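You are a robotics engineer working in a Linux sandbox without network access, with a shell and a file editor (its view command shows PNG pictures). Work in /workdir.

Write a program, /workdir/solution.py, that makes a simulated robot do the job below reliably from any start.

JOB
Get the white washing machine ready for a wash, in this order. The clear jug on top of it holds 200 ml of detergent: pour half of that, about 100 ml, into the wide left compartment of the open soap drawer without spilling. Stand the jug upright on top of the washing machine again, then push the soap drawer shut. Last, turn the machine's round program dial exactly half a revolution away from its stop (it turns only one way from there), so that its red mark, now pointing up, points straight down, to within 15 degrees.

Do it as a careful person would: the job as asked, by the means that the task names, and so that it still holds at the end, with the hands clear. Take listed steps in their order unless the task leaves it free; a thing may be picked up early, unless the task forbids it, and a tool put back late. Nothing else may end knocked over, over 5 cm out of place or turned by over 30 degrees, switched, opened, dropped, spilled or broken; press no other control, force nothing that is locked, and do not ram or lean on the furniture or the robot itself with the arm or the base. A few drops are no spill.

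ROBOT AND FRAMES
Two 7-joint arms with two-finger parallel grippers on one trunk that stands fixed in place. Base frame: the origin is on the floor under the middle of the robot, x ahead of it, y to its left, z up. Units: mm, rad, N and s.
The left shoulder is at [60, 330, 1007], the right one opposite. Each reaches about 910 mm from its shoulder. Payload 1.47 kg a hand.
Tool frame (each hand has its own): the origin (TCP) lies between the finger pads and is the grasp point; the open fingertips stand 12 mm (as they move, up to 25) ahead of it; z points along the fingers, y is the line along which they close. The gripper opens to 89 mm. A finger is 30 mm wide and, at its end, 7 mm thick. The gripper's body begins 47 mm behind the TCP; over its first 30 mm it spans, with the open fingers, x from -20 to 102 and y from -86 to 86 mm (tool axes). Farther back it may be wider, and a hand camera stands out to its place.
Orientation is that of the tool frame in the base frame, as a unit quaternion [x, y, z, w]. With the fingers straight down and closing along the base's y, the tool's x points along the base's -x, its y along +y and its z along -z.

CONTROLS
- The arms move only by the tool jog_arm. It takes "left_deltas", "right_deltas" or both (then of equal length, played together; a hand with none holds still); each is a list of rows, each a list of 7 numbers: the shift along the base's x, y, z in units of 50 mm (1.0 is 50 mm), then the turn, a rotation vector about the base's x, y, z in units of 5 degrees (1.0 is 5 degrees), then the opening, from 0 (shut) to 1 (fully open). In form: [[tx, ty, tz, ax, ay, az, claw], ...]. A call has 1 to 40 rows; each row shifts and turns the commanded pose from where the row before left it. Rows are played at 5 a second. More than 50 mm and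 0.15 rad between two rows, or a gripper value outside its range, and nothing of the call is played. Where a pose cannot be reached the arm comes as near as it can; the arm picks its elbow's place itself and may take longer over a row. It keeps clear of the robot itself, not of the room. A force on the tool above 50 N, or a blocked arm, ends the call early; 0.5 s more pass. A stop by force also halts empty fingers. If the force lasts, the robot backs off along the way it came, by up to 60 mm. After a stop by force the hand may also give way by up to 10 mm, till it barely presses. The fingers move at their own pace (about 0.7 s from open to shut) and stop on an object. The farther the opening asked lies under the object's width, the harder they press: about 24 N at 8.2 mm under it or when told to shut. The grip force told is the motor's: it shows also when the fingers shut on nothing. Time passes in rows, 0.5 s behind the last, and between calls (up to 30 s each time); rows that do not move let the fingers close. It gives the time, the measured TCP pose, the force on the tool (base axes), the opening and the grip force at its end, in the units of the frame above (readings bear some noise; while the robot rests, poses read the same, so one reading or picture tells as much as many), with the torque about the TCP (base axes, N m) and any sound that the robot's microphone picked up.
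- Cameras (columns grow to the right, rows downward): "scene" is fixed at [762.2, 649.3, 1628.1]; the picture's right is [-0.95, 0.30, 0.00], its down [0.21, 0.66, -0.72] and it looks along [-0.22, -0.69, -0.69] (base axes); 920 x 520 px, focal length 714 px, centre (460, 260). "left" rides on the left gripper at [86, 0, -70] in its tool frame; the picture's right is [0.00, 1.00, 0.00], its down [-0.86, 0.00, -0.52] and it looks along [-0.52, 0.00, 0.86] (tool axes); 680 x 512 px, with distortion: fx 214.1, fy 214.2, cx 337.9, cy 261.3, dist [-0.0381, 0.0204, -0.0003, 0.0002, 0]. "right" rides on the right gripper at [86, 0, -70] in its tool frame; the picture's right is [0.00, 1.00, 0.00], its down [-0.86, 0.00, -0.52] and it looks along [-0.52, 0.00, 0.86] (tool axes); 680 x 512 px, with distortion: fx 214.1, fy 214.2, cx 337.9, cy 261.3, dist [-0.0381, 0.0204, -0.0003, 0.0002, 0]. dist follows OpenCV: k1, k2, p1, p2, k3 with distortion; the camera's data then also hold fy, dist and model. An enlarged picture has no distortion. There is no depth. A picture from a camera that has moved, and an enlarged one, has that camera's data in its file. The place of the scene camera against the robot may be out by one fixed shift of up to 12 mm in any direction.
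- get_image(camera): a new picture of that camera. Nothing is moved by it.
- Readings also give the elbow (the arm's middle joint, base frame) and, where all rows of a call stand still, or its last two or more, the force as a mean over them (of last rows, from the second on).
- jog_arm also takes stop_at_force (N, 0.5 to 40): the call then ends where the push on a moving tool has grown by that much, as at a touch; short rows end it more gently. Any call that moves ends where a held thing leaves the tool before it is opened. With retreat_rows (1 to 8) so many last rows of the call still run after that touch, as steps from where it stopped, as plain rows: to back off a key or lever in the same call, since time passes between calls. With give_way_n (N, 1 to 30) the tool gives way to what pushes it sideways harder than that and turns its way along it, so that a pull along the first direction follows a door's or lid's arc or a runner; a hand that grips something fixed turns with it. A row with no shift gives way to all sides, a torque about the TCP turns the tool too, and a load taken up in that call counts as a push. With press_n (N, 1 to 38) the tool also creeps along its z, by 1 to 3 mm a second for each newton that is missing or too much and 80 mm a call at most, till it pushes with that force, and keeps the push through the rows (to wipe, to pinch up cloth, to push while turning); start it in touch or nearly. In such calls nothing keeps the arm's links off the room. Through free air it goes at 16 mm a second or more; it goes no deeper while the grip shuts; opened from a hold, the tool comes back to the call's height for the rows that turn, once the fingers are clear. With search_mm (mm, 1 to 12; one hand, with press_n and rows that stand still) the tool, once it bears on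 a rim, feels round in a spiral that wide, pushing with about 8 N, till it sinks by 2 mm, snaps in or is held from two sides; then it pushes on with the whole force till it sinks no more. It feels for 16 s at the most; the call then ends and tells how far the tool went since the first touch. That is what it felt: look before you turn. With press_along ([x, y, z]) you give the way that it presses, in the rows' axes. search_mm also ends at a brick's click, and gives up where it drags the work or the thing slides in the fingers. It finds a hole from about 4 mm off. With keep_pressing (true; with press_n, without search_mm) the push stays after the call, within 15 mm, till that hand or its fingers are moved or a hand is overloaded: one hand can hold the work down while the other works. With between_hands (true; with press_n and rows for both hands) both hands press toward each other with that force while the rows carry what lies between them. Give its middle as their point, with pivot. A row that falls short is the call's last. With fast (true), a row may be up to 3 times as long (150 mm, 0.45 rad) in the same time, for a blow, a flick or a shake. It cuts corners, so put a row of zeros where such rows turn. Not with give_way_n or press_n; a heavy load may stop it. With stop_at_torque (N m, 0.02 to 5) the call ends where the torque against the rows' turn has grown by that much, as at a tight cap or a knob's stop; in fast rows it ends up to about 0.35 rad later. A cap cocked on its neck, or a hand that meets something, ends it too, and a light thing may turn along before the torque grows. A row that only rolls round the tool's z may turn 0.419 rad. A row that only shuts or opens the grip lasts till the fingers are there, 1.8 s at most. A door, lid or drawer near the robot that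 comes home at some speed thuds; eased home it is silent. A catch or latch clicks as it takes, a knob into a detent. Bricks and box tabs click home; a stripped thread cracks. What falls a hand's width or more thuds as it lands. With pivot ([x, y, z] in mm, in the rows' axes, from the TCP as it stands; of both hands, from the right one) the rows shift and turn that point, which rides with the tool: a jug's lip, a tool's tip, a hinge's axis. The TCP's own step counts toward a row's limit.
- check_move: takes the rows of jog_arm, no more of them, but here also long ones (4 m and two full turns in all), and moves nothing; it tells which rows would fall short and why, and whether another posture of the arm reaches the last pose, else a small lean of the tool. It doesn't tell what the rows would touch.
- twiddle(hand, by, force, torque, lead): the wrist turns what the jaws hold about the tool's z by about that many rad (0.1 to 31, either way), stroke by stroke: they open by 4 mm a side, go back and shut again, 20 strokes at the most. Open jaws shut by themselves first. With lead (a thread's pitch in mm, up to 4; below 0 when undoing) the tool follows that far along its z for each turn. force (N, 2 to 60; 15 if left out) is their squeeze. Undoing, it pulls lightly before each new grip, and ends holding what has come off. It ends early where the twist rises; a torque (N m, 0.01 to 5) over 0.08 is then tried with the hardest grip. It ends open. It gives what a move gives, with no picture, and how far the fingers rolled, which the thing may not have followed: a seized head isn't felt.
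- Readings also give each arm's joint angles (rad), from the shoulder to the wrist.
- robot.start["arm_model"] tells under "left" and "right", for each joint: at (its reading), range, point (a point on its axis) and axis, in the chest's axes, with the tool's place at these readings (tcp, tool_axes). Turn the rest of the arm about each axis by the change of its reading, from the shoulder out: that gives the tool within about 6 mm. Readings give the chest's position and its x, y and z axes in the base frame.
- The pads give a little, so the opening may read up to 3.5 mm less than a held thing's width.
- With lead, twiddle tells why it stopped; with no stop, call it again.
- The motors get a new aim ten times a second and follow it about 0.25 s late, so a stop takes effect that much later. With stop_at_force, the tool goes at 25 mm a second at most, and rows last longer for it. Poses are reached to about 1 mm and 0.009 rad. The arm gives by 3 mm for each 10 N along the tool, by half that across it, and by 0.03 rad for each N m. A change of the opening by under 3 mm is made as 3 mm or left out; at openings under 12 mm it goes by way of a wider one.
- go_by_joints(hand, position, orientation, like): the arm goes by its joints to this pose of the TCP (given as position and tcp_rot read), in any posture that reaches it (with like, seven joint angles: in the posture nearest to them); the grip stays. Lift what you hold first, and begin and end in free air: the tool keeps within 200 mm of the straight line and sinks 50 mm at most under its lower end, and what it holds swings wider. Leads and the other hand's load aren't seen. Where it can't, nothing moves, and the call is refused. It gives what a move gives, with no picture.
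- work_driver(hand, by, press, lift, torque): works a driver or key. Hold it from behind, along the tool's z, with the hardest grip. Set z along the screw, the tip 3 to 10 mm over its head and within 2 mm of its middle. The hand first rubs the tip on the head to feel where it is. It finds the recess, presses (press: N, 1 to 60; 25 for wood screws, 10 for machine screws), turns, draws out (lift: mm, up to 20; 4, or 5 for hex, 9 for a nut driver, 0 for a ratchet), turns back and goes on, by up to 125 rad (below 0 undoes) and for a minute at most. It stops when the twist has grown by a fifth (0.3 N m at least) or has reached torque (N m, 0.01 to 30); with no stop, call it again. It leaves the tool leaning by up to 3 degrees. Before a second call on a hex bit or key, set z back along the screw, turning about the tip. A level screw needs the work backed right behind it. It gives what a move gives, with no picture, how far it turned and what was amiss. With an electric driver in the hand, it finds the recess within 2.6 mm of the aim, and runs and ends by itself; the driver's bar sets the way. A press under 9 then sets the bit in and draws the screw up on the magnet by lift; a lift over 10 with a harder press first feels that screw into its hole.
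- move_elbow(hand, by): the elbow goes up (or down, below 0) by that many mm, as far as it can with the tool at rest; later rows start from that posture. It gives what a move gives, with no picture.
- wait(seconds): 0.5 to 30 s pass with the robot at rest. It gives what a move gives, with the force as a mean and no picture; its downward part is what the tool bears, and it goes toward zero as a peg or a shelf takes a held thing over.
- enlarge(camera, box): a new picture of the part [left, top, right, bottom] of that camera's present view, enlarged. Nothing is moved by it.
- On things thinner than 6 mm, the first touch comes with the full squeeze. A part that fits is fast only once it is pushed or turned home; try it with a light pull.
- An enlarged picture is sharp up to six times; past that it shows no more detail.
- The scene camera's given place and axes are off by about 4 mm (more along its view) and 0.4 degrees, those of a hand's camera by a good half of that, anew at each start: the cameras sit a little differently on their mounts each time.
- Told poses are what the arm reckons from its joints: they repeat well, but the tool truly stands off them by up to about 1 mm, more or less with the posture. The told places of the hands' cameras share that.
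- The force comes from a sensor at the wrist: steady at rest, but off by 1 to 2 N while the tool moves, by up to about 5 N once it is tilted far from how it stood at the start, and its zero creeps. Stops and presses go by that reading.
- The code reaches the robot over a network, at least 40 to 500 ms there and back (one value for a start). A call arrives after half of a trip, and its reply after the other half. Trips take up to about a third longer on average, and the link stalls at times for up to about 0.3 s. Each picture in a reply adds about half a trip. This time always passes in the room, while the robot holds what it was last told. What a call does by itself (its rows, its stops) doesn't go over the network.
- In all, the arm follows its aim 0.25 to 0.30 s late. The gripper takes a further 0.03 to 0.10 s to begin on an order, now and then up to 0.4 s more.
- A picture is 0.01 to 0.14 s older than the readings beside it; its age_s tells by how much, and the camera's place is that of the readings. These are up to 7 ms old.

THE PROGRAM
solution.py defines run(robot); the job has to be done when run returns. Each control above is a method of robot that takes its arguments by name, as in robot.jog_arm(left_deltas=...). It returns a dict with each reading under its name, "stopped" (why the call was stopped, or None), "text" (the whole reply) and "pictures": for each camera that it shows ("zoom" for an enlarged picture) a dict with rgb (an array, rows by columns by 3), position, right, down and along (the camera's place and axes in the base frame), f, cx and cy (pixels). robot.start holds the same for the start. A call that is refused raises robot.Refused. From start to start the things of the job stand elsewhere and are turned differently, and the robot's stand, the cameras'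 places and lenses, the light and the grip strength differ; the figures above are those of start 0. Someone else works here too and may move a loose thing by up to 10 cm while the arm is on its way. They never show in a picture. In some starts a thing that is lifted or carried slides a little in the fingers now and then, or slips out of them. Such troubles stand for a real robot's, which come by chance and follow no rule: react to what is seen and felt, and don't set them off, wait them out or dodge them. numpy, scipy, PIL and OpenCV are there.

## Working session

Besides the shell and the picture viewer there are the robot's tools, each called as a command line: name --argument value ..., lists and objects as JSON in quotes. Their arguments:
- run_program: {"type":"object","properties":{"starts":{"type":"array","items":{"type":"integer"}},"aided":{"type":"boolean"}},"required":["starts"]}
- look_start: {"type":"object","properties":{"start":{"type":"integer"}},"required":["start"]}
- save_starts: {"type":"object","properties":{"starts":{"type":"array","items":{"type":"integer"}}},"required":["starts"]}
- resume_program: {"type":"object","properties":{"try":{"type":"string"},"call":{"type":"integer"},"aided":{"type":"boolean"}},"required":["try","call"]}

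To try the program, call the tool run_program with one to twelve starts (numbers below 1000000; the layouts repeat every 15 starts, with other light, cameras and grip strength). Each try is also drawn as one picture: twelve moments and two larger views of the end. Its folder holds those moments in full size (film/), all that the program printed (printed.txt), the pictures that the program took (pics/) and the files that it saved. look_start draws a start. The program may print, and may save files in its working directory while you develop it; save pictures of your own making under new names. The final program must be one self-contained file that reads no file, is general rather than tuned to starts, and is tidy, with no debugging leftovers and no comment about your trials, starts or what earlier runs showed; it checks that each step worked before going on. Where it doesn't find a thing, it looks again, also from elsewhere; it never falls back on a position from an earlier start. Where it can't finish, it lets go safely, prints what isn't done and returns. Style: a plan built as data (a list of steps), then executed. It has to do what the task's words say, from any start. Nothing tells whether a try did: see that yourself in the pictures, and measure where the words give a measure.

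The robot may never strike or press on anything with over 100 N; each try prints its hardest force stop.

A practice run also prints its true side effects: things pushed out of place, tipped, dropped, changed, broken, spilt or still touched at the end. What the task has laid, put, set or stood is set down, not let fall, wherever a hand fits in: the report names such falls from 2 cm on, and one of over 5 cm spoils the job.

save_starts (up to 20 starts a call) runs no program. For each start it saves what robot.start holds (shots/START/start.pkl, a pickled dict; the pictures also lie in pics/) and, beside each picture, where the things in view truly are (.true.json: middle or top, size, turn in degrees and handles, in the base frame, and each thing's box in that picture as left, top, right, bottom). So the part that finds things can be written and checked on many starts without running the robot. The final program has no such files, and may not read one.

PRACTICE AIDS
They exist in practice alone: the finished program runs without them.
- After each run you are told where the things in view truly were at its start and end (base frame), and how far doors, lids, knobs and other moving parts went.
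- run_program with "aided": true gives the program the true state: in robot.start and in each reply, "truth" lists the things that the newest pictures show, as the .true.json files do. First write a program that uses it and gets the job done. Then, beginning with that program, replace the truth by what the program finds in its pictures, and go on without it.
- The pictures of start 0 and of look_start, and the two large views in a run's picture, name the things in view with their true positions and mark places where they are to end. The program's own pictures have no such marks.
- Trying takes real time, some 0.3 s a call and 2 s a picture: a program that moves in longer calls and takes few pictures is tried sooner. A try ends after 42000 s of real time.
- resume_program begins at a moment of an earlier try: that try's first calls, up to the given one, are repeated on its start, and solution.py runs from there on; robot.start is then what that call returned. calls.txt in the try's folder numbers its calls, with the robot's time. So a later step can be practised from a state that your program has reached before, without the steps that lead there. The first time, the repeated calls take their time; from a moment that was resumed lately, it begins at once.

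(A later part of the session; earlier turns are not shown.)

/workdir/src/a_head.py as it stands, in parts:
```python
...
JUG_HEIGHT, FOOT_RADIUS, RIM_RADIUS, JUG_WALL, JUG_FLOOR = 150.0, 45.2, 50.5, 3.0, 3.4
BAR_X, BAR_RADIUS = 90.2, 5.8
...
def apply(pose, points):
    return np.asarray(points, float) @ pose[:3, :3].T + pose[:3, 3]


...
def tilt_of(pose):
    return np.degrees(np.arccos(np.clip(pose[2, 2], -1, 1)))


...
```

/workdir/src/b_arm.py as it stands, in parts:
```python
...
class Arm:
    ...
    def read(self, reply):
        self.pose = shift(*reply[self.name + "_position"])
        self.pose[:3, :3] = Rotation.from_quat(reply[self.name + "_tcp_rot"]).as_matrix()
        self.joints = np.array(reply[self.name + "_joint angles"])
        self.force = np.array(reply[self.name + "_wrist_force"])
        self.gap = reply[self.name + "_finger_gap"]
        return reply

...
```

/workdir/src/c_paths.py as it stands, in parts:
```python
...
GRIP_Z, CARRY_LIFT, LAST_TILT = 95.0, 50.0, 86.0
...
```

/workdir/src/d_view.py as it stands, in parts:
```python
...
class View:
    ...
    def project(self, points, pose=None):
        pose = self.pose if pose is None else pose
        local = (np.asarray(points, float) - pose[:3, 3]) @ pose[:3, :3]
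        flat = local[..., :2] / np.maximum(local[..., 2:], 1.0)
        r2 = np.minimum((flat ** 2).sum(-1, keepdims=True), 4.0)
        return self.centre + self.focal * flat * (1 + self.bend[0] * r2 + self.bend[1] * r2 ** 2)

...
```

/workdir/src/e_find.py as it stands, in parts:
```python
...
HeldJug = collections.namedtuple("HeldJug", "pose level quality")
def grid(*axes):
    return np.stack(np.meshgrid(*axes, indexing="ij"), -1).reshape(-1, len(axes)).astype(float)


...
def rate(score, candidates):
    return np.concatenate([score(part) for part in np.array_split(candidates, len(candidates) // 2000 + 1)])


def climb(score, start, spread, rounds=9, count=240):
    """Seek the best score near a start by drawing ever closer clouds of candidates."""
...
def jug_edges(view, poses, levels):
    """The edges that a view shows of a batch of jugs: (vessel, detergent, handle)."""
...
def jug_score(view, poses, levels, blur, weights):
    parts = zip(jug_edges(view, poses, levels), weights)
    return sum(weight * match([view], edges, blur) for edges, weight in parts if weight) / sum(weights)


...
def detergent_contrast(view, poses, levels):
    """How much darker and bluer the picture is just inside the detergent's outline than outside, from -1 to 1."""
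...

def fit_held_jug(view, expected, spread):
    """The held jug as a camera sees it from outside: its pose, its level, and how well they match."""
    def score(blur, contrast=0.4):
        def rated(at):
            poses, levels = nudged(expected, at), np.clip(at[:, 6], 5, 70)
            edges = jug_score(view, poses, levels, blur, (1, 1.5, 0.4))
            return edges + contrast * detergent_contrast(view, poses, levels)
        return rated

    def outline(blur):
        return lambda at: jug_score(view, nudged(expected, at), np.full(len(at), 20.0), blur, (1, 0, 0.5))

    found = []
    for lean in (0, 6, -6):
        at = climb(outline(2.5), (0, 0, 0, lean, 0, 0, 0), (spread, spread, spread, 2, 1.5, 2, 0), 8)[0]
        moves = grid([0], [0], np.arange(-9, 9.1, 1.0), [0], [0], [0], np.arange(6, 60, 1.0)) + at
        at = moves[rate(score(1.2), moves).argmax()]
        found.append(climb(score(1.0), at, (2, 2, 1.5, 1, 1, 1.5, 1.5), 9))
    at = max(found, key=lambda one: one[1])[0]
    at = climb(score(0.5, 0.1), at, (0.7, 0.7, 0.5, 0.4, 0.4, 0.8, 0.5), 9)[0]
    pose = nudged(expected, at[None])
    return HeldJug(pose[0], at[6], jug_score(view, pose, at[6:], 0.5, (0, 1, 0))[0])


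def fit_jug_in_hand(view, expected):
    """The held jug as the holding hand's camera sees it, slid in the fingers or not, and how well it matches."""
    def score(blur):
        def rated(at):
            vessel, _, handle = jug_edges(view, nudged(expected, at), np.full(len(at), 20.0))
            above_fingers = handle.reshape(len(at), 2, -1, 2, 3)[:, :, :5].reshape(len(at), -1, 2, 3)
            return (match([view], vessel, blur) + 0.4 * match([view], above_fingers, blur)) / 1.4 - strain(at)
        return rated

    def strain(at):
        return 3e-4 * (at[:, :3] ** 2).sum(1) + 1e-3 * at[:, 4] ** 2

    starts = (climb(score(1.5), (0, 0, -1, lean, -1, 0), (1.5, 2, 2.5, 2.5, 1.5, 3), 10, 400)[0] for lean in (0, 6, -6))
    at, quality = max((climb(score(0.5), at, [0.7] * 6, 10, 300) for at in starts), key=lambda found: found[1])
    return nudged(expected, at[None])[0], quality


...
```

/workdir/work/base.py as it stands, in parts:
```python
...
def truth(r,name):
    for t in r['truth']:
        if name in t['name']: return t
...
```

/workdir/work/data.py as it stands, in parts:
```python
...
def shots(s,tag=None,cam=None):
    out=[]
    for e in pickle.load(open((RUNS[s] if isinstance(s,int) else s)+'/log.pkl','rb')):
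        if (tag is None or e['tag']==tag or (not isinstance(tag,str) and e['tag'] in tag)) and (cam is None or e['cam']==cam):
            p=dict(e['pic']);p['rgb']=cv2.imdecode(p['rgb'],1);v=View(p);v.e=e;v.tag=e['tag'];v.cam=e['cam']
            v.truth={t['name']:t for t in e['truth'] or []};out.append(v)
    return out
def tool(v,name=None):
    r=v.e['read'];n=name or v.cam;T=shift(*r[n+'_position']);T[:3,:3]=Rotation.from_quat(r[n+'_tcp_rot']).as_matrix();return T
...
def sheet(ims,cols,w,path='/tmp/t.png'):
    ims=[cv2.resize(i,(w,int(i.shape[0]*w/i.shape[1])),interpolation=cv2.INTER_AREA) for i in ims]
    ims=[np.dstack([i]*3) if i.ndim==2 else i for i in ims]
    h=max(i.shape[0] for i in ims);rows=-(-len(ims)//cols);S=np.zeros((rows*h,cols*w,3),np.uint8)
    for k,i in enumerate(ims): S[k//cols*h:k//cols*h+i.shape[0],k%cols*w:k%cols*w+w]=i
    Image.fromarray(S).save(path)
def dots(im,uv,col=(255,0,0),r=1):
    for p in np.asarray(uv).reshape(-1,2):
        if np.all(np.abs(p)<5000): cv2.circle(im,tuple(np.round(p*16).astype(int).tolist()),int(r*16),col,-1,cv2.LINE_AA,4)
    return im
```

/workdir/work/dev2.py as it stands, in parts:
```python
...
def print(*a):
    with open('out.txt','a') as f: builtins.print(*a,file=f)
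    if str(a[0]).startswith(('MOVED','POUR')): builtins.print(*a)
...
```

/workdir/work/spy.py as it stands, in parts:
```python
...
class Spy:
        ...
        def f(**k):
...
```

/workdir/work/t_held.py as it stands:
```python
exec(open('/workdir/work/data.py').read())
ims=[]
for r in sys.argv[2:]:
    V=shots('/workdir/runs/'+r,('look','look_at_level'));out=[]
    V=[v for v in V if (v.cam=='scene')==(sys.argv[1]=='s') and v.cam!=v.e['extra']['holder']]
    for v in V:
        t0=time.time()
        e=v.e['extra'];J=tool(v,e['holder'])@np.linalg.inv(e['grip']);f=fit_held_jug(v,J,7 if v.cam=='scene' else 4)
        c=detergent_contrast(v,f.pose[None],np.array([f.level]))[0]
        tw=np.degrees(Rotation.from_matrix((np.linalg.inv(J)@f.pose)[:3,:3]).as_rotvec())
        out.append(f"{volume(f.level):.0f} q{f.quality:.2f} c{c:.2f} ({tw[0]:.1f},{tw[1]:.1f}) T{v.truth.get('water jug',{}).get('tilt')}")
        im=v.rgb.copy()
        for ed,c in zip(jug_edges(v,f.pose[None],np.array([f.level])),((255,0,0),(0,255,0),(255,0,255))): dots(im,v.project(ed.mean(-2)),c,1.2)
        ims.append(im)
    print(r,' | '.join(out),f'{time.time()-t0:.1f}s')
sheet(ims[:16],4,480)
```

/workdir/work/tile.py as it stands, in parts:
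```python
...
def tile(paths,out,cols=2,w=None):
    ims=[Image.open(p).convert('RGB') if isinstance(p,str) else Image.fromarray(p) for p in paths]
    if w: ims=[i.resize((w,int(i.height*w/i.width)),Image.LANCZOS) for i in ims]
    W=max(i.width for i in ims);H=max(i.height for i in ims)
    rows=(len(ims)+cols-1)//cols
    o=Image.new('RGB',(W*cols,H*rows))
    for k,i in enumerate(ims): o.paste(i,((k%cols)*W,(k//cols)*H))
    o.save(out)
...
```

View /tmp/w.png

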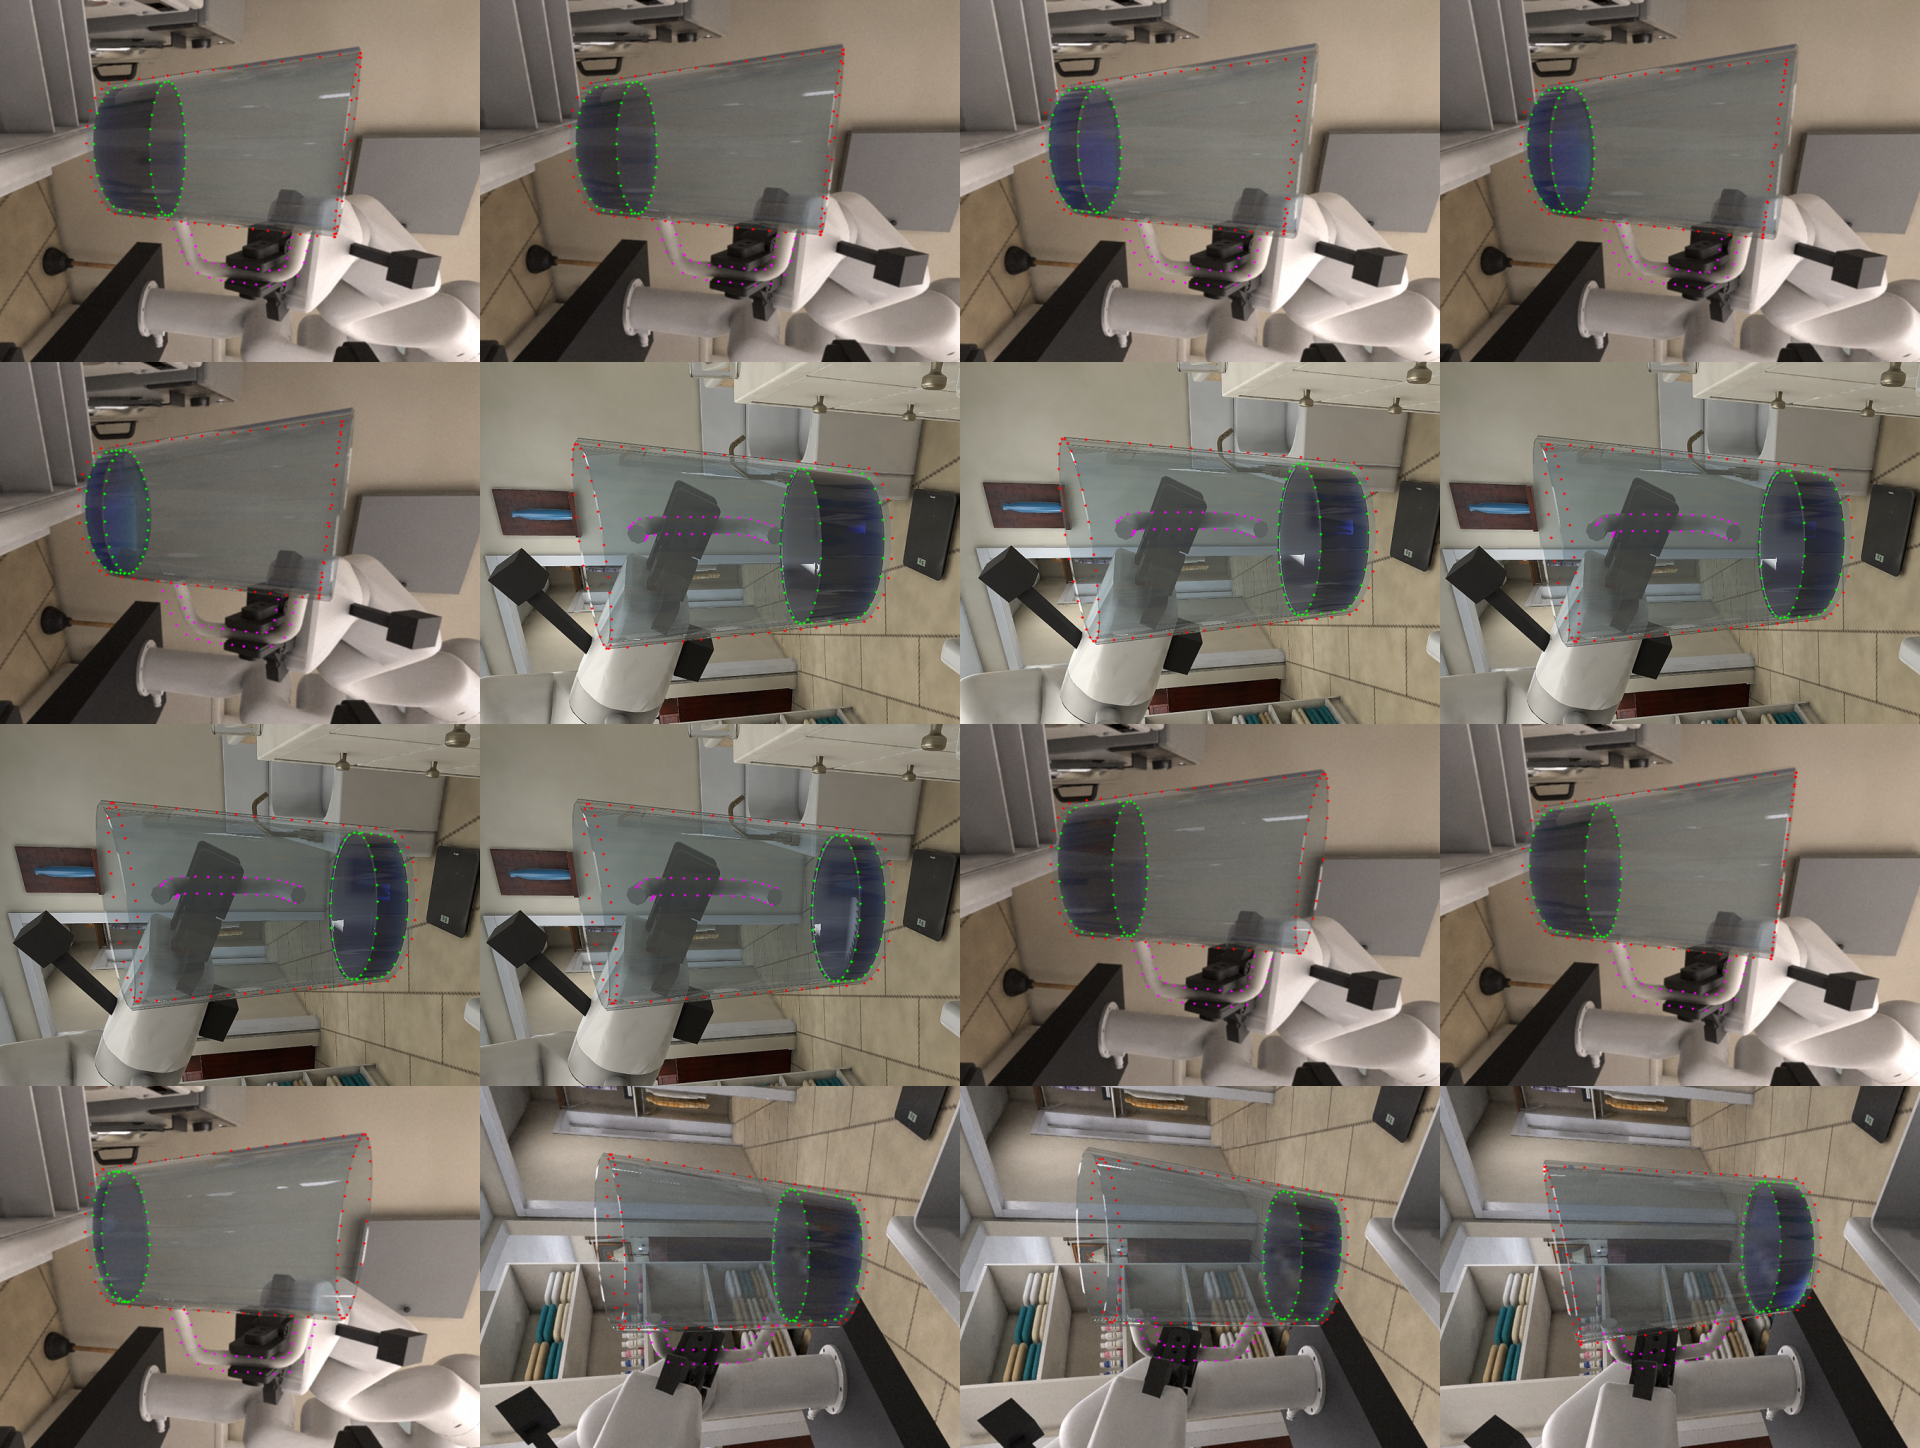

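```bash
cd /workdir; cat > /tmp/a.py <<'E'
exec(open('/workdir/work/data.py').read())
ims=[]
for r in ('020_start1','020_start0'):
    V=[v for v in shots('/workdir/runs/'+r,'look') if v.cam not in('scene',v.e['extra']['holder'])]
    v=V[0];e=v.e['extra'];J=tool(v,e['holder'])@np.linalg.inv(e['grip']);f=fit_held_jug(v,J,4);rel=np.linalg.inv(J)@f.pose
    for v in V:
        e=v.e['extra'];P=tool(v,e['holder'])@np.linalg.inv(e['grip'])@rel
        im=np.clip(v.rgb*1.35,0,255).astype(np.uint8)
        for ed,c in zip(jug_edges(v,P[None],np.array([f.level])),((255,0,0),(0,255,0))): dots(im,v.project(ed.mean(-2)),c,0.8)
        c=v.project(apply(P,(0,0,15))).astype(int);x0=np.clip(c[0]-95,0,680-190)
        ims.append(im[max(c[1]-125,0):c[1]+125,x0:x0+190])
sheet(ims,5,380)
E
python /tmp/a.py
```

```text
(no output)
```

View /tmp/t.png

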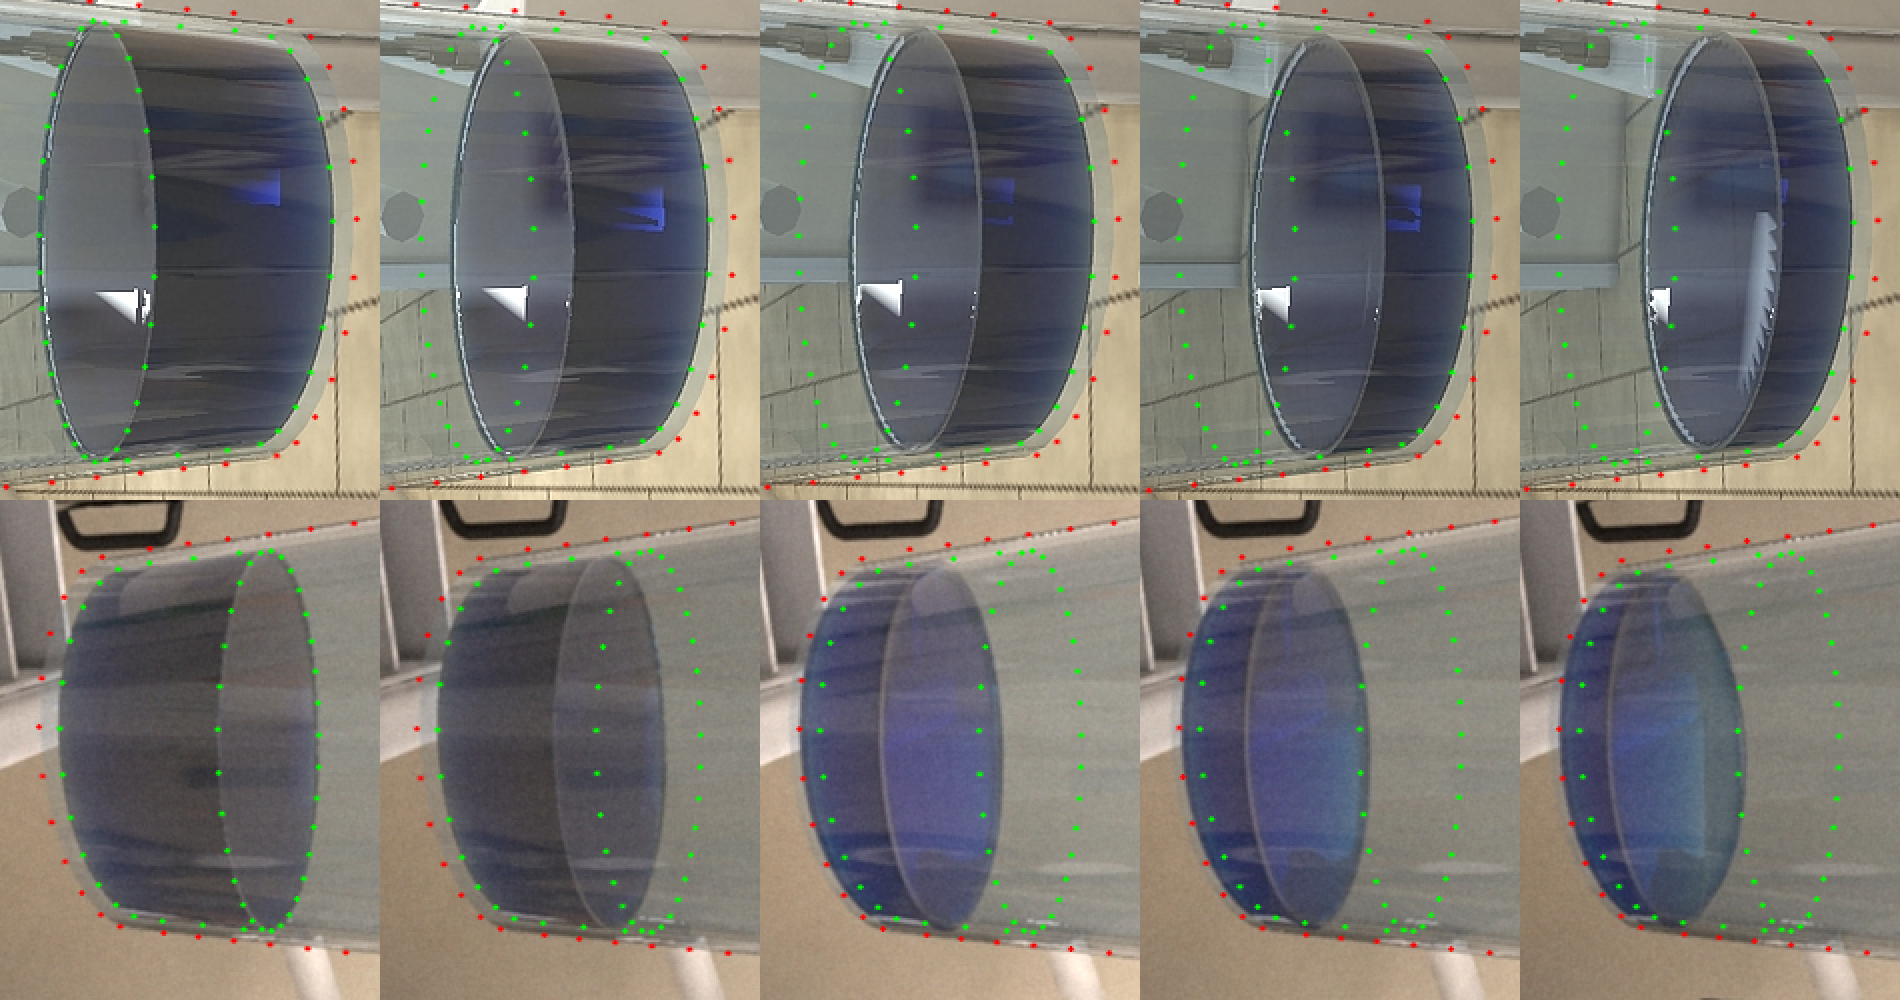

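```bash
cd /workdir; cat > /tmp/a.py <<'E'
exec(open('/workdir/work/data.py').read())
Vs=[]
for r in ('020_start1','020_start0','016_start7'):
    Vs+=[v for v in shots('/workdir/runs/'+r,('look','look_at_level')) if v.cam not in('scene',v.e['extra']['holder'])]
for W in (2.5,3.0,3.5,4.0):
    JUG_WALL=W;o=[];q=[]
    for v in Vs:
        e=v.e['extra'];J=tool(v,e['holder'])@np.linalg.inv(e['grip']);f=fit_held_jug(v,J,4)
        q.append([jug_score(v,f.pose[None],np.array([f.level]),0.5,w)[0] for w in np.eye(3)]);o.append(f.level)
    print(W,np.mean(q,0),np.round(o,1))
JUG_WALL=3.0
for r in ('020_start1','020_start0'):
  for v in shots('/workdir/runs/'+r,('look','exp_pour')):
    e=v.e['extra']
    if v.cam!=e['holder']: continue
    J=tool(v)@np.linalg.inv(e['grip']);P,q=fit_jug_in_hand(v,J)
    tw=np.degrees(Rotation.from_matrix((np.linalg.inv(J)@P)[:3,:3]).as_rotvec())
    print(v.tag,f"q{q:.2f} tw {tw.round(1)} nominal {tilt_of(J):.1f} seen {tilt_of(P):.1f} true {v.truth.get('water jug',{}).get('tilt')}")
E
python /tmp/a.py
```

```text
2.5 [0.4  0.65 0.22] [38.2 30.1 27.3 21.6 20.  37.8 27.5 20.2 13.3 10.6 38.3 32.9 23.1]
3.0 [0.36 0.66 0.24] [38.5 30.4 26.5 21.4 17.9 38.1 27.8 21.3 16.6 13.6 38.6 32.8 23.2]
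3.5 [0.39 0.66 0.23] [38.4 30.4 26.8 20.4 17.2 38.5 28.2 19.1 17.4 14.1 38.7 33.  23.5]
4.0 [0.41 0.64 0.24] [38.4 31.5 25.5 20.6 17.5 38.9 28.3 19.7 14.9 15.1 38.5 30.7 23.5]
look q0.51 tw [ 0.9 -0.3 -1.9] nominal 0.3 seen 1.1 true 1
exp_pour q0.47 tw [ 0.6 -0.7 -1.4] nominal 76.2 seen 77.0 true 77
look q0.50 tw [ 1.1 -0.2 -1.9] nominal 0.5 seen 0.7 true 1
exp_pour q0.43 tw [-3.5 -1.3  0.5] nominal 78.1 seen 79.0 true 79
look q0.45 tw [-0.9 -0.  -0.5] nominal 0.3 seen 0.9 true 1
exp_pour q0.44 tw [1.8 0.4 0. ] nominal 80.2 seen 80.0 true 81
look q0.46 tw [-1.8 -0.9  0.3] nominal 0.4 seen 2.2 true 1
exp_pour q0.44 tw [ 1.6  0.6 -0.2] nominal 81.8 seen 81.4 true 83
look q0.50 tw [ 1.2 -0.4 -1.5] nominal 0.1 seen 1.4 true 1
look q0.52 tw [ 5.4 -1.5  3.7] nominal 0.2 seen 5.6 true 6
exp_pour q0.48 tw [ 4.2 -2.   3. ] nominal 76.1 seen 78.5 true 79
look q0.45 tw [ 4.5 -2.2  2.1] nominal 0.2 seen 5.0 true 6
exp_pour q0.40 tw [ 8.6 -1.8  6.5] nominal 77.8 seen 80.3 true 81
look q0.49 tw [ 9.2 -1.7  6. ] nominal 0.2 seen 9.5 true 9
exp_pour q0.39 tw [ 7.6 -3.2  6.7] nominal 80.2 seen 83.9 true 84
look q0.51 tw [ 9.2 -1.7  6.1] nominal 0.4 seen 9.6 true 9
exp_pour q0.40 tw [7.2 0.4 6.4] nominal 82.3 seen 82.4 true 86
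look q0.50 tw [ 9.1 -1.8  6.1] nominal 0.0 seen 9.3 true 9
```

```bash
cd /workdir; cat > /tmp/a.py <<'E'
exec(open('/workdir/work/data.py').read())
ims=[]
for r,k in (('020_start1',3),('020_start0',2),('016_start7',1)):
    v=[v for v in shots('/workdir/runs/'+r,('look','look_at_level')) if v.cam not in('scene',v.e['extra']['holder'])][k]
    c=np.linalg.norm(v.crests,axis=2);ims+=[np.clip(v.rgb*1.3,0,255).astype(np.uint8),(255-np.clip(c*255,0,255)).astype(np.uint8)]
sheet([ims[i] for i in (0,2,4,1,3,5)],3,680)
E
python /tmp/a.py
```

```text
(no output)
```

View /tmp/t.png

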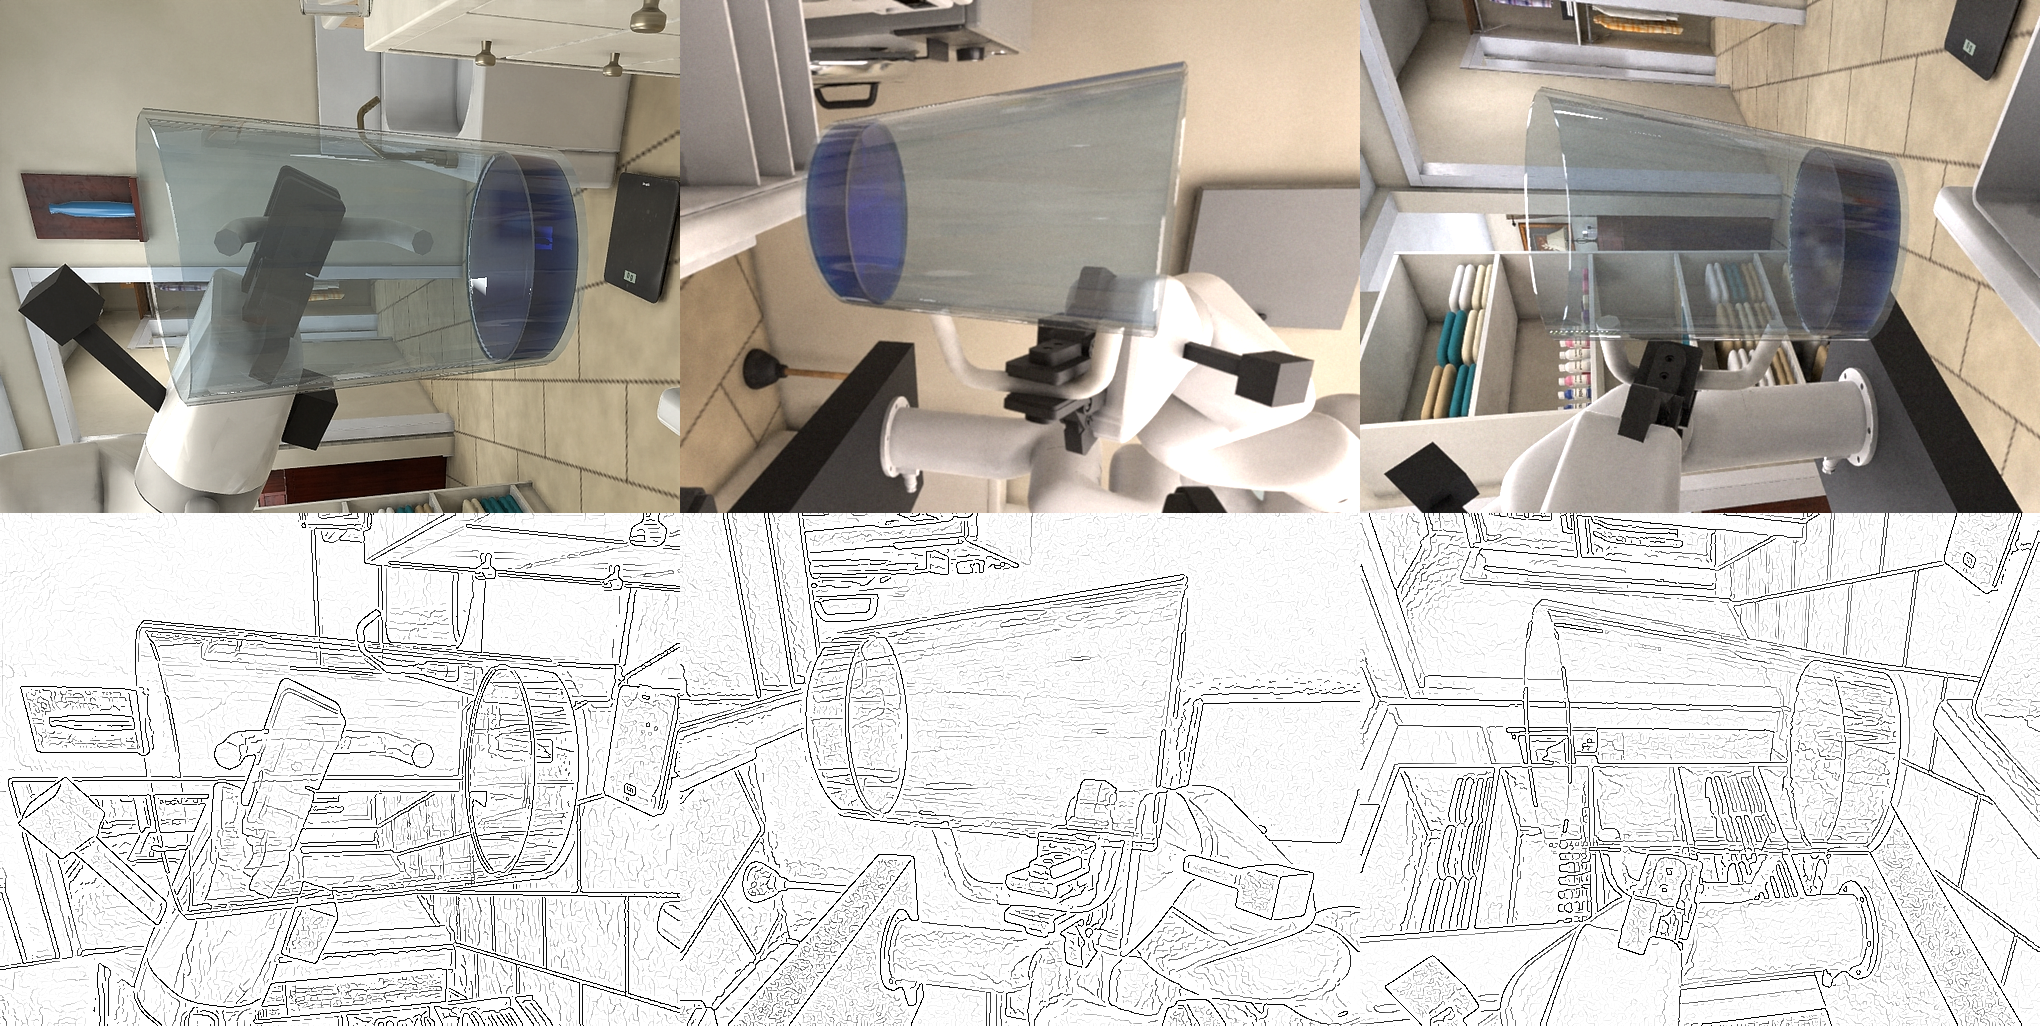

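```bash
cd /workdir; python - <<'E'
p='src/e_find.py';s=open(p).read()
a=s.index('def fit_held_jug');b=s.index('def fit_jug_in_hand')
s=s[:a]+'''def fit_level(view, expected):
    """The level in a jug that stands or hangs about as expected, and how well it matches.

    The search goes by the middle of the surface (along and across the line of sight), the jug's lean
    and the depth at its near wall, so that the detergent stays put in the picture while the lean is sought.
    """
    middle = apply(expected, (0, 0, 25))
    sight = (middle - view.pose[:3, 3]) / np.linalg.norm(middle - view.pose[:3, 3])
    across = np.cross(sight, Z) / np.linalg.norm(np.cross(sight, Z))
    axes, near = np.array([sight, across, np.cross(across, sight)]), np.cross(across, Z)

    def jugs(at):
        poses = np.tile(np.eye(4), (len(at), 1, 1))
        poses[:, :3, :3] = Rotation.from_rotvec(np.radians(at[:, 3:5]) @ (across, near)).as_matrix()
        levels = np.clip(at[:, 5] - (FOOT_RADIUS - JUG_WALL) * poses[:, :3, 2] @ near, 5, 70)
        poses[:, :3, 3] = middle + at[:, :3] @ axes - levels[:, None] * poses[:, :3, 2]
        return poses, levels

    def score(blur, vessel, contrast):
        return lambda at: (jug_score(view, *jugs(at), blur, (vessel, 1, 0)) - 1e-4 * at[:, 0] ** 2
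                           + (contrast and contrast * detergent_contrast(view, *jugs(at))))

    def refine(candidates, rough, fine, spread, count):
        starts = candidates[np.argsort(-rate(rough, candidates))[:count]]
        return max((climb(fine, at, spread, 6, 120) for at in starts), key=lambda found: found[1])[0]

    at = refine(grid([0], np.arange(-21, 22, 3), np.arange(-30, 31, 2), [0], [0], np.arange(6, 52, 2)),
                score(1.5, 0, 1), score(0.8, 0, 1), (4, 1.5, 1, 1.5, 1.5, 1), 5)
    leans = np.arange(-12, 13, 1)
    at = refine(grid(np.arange(-20, 21, 4), at[1:2], at[2:3], leans, leans, at[5:]),
                score(0.9, 2, 0), score(0.5, 1, 0), (2, 0.4, 0.4, 0.5, 0.5, 0.5), 8)
    at = climb(score(0.4, 1, 0), at, (1, 0.2, 0.2, 0.2, 0.2, 0.3))[0]
    poses, levels = jugs(at[None])
    return HeldJug(poses[0], levels[0], jug_score(view, poses, levels, 0.5, (1, 1, 0))[0])


'''+s[b:]
open(p,'w').write(s)
p='work/t_held.py';s=open(p).read()
s=s.replace("fit_held_jug(v,J,7 if v.cam=='scene' else 4)","fit_level(v,J)").replace("({tw[0]:.1f},{tw[1]:.1f})","{tilt_of(f.pose):.1f}").replace(",(255,0,255))):","))[:0] or list(zip(jug_edges(v,f.pose[None],np.array([f.level])),((255,0,0),(0,255,0)))):").replace("in zip(","in list(zip(").replace("(0,255,0)))[:0]","(0,255,0))))[:0]")
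open(p,'w').write(s)
E
python work/t_held.py w 020_start0 020_start1 016_start0 016_start7; cp /tmp/t.png /tmp/w.png;  python work/t_held.py s 020_start0 020_start1 016_start0 016_start7
```

```text
020_start0 196 q0.60 c0.83 8.0 T6 | 139 q0.58 c0.80 5.7 T6 | 87 q0.54 c0.92 6.4 T9 | 53 q0.54 c0.94 9.8 T9 | 39 q0.47 c0.79 6.6 T9 1.6s
020_start1 202 q0.62 c0.78 1.4 T1 | 155 q0.66 c0.75 1.0 T1 | 124 q0.64 c0.71 1.7 T1 | 97 q0.69 c0.69 1.2 T1 | 76 q0.65 c0.74 1.5 T1 1.5s
016_start0 200 q0.57 c0.83 2.0 T2 | 195 q0.62 c0.82 7.0 T7 | 32 q0.56 c0.82 1.7 T1 1.5s
016_start7 201 q0.50 c0.57 4.1 T4 | 157 q0.43 c0.56 5.5 T6 | 112 q0.48 c0.71 5.3 T5 1.5s
020_start0 207 q0.53 c0.70 5.8 T6 | 143 q0.53 c0.64 5.5 T6 | 78 q0.48 c0.76 6.3 T9 | 66 q0.49 c0.55 8.5 T9 | 42 q0.47 c0.39 8.3 T9 1.6s
020_start1 197 q0.60 c0.87 1.1 T1 | 156 q0.58 c0.89 1.1 T1 | 127 q0.60 c0.90 1.2 T1 | 99 q0.61 c0.91 1.0 T1 | 77 q0.62 c0.92 1.0 T1 1.4s
016_start0 222 q0.43 c0.73 8.3 T2 | 198 q0.51 c0.69 7.3 T7 | 40 q0.52 c0.84 0.7 T1 1.6s
016_start7 201 q0.52 c0.63 3.6 T4 | 111 q0.50 c0.46 8.8 T6 | 135 q0.51 c0.56 6.1 T5 1.5s
```

```bash
cd /workdir; cat > work/t_hand.py <<'E'
exec(open('/workdir/work/data.py').read())
ims=[]
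for r in sys.argv[1:]:
  o=[]
  for v in shots('/workdir/runs/'+r,('look','exp_pour','stand_jug','follow_slide')):
    e=v.e['extra']
    if v.cam!=e['holder']: continue
    t0=time.time()
    J=tool(v)@np.linalg.inv(e['grip']);P,q=fit_jug_in_hand(v,J)
    tw=np.degrees(Rotation.from_matrix((np.linalg.inv(J)@P)[:3,:3]).as_rotvec());d=apply(np.linalg.inv(J)@P,(BAR_X,0,GRIP_Z))-(BAR_X,0,GRIP_Z)
    o.append(f"q{q:.2f} {tw.round(1)} d{d.round(0)} {tilt_of(P):.1f}/{v.truth.get('water jug',{}).get('tilt')}")
    im=np.clip(v.rgb*1.2,0,255).astype(np.uint8)
    E=jug_edges(v,P[None],np.array([20.]))
    dots(im,v.project(E[0].mean(-2)),(255,0,0),1.5);dots(im,v.project(E[2].mean(-2)),(255,0,255),1.5);ims.append(im)
  print(r,f'{time.time()-t0:.1f}s');print('\n'.join(' | '.join(o[i:i+2]) for i in range(0,len(o),2)))
sheet([ims[i] for i in (2,3,6,12,16,17) if i<len(ims)],3,640)
E
python work/t_hand.py 020_start1 020_start0 >/dev/null
```

```text
(no output)
```

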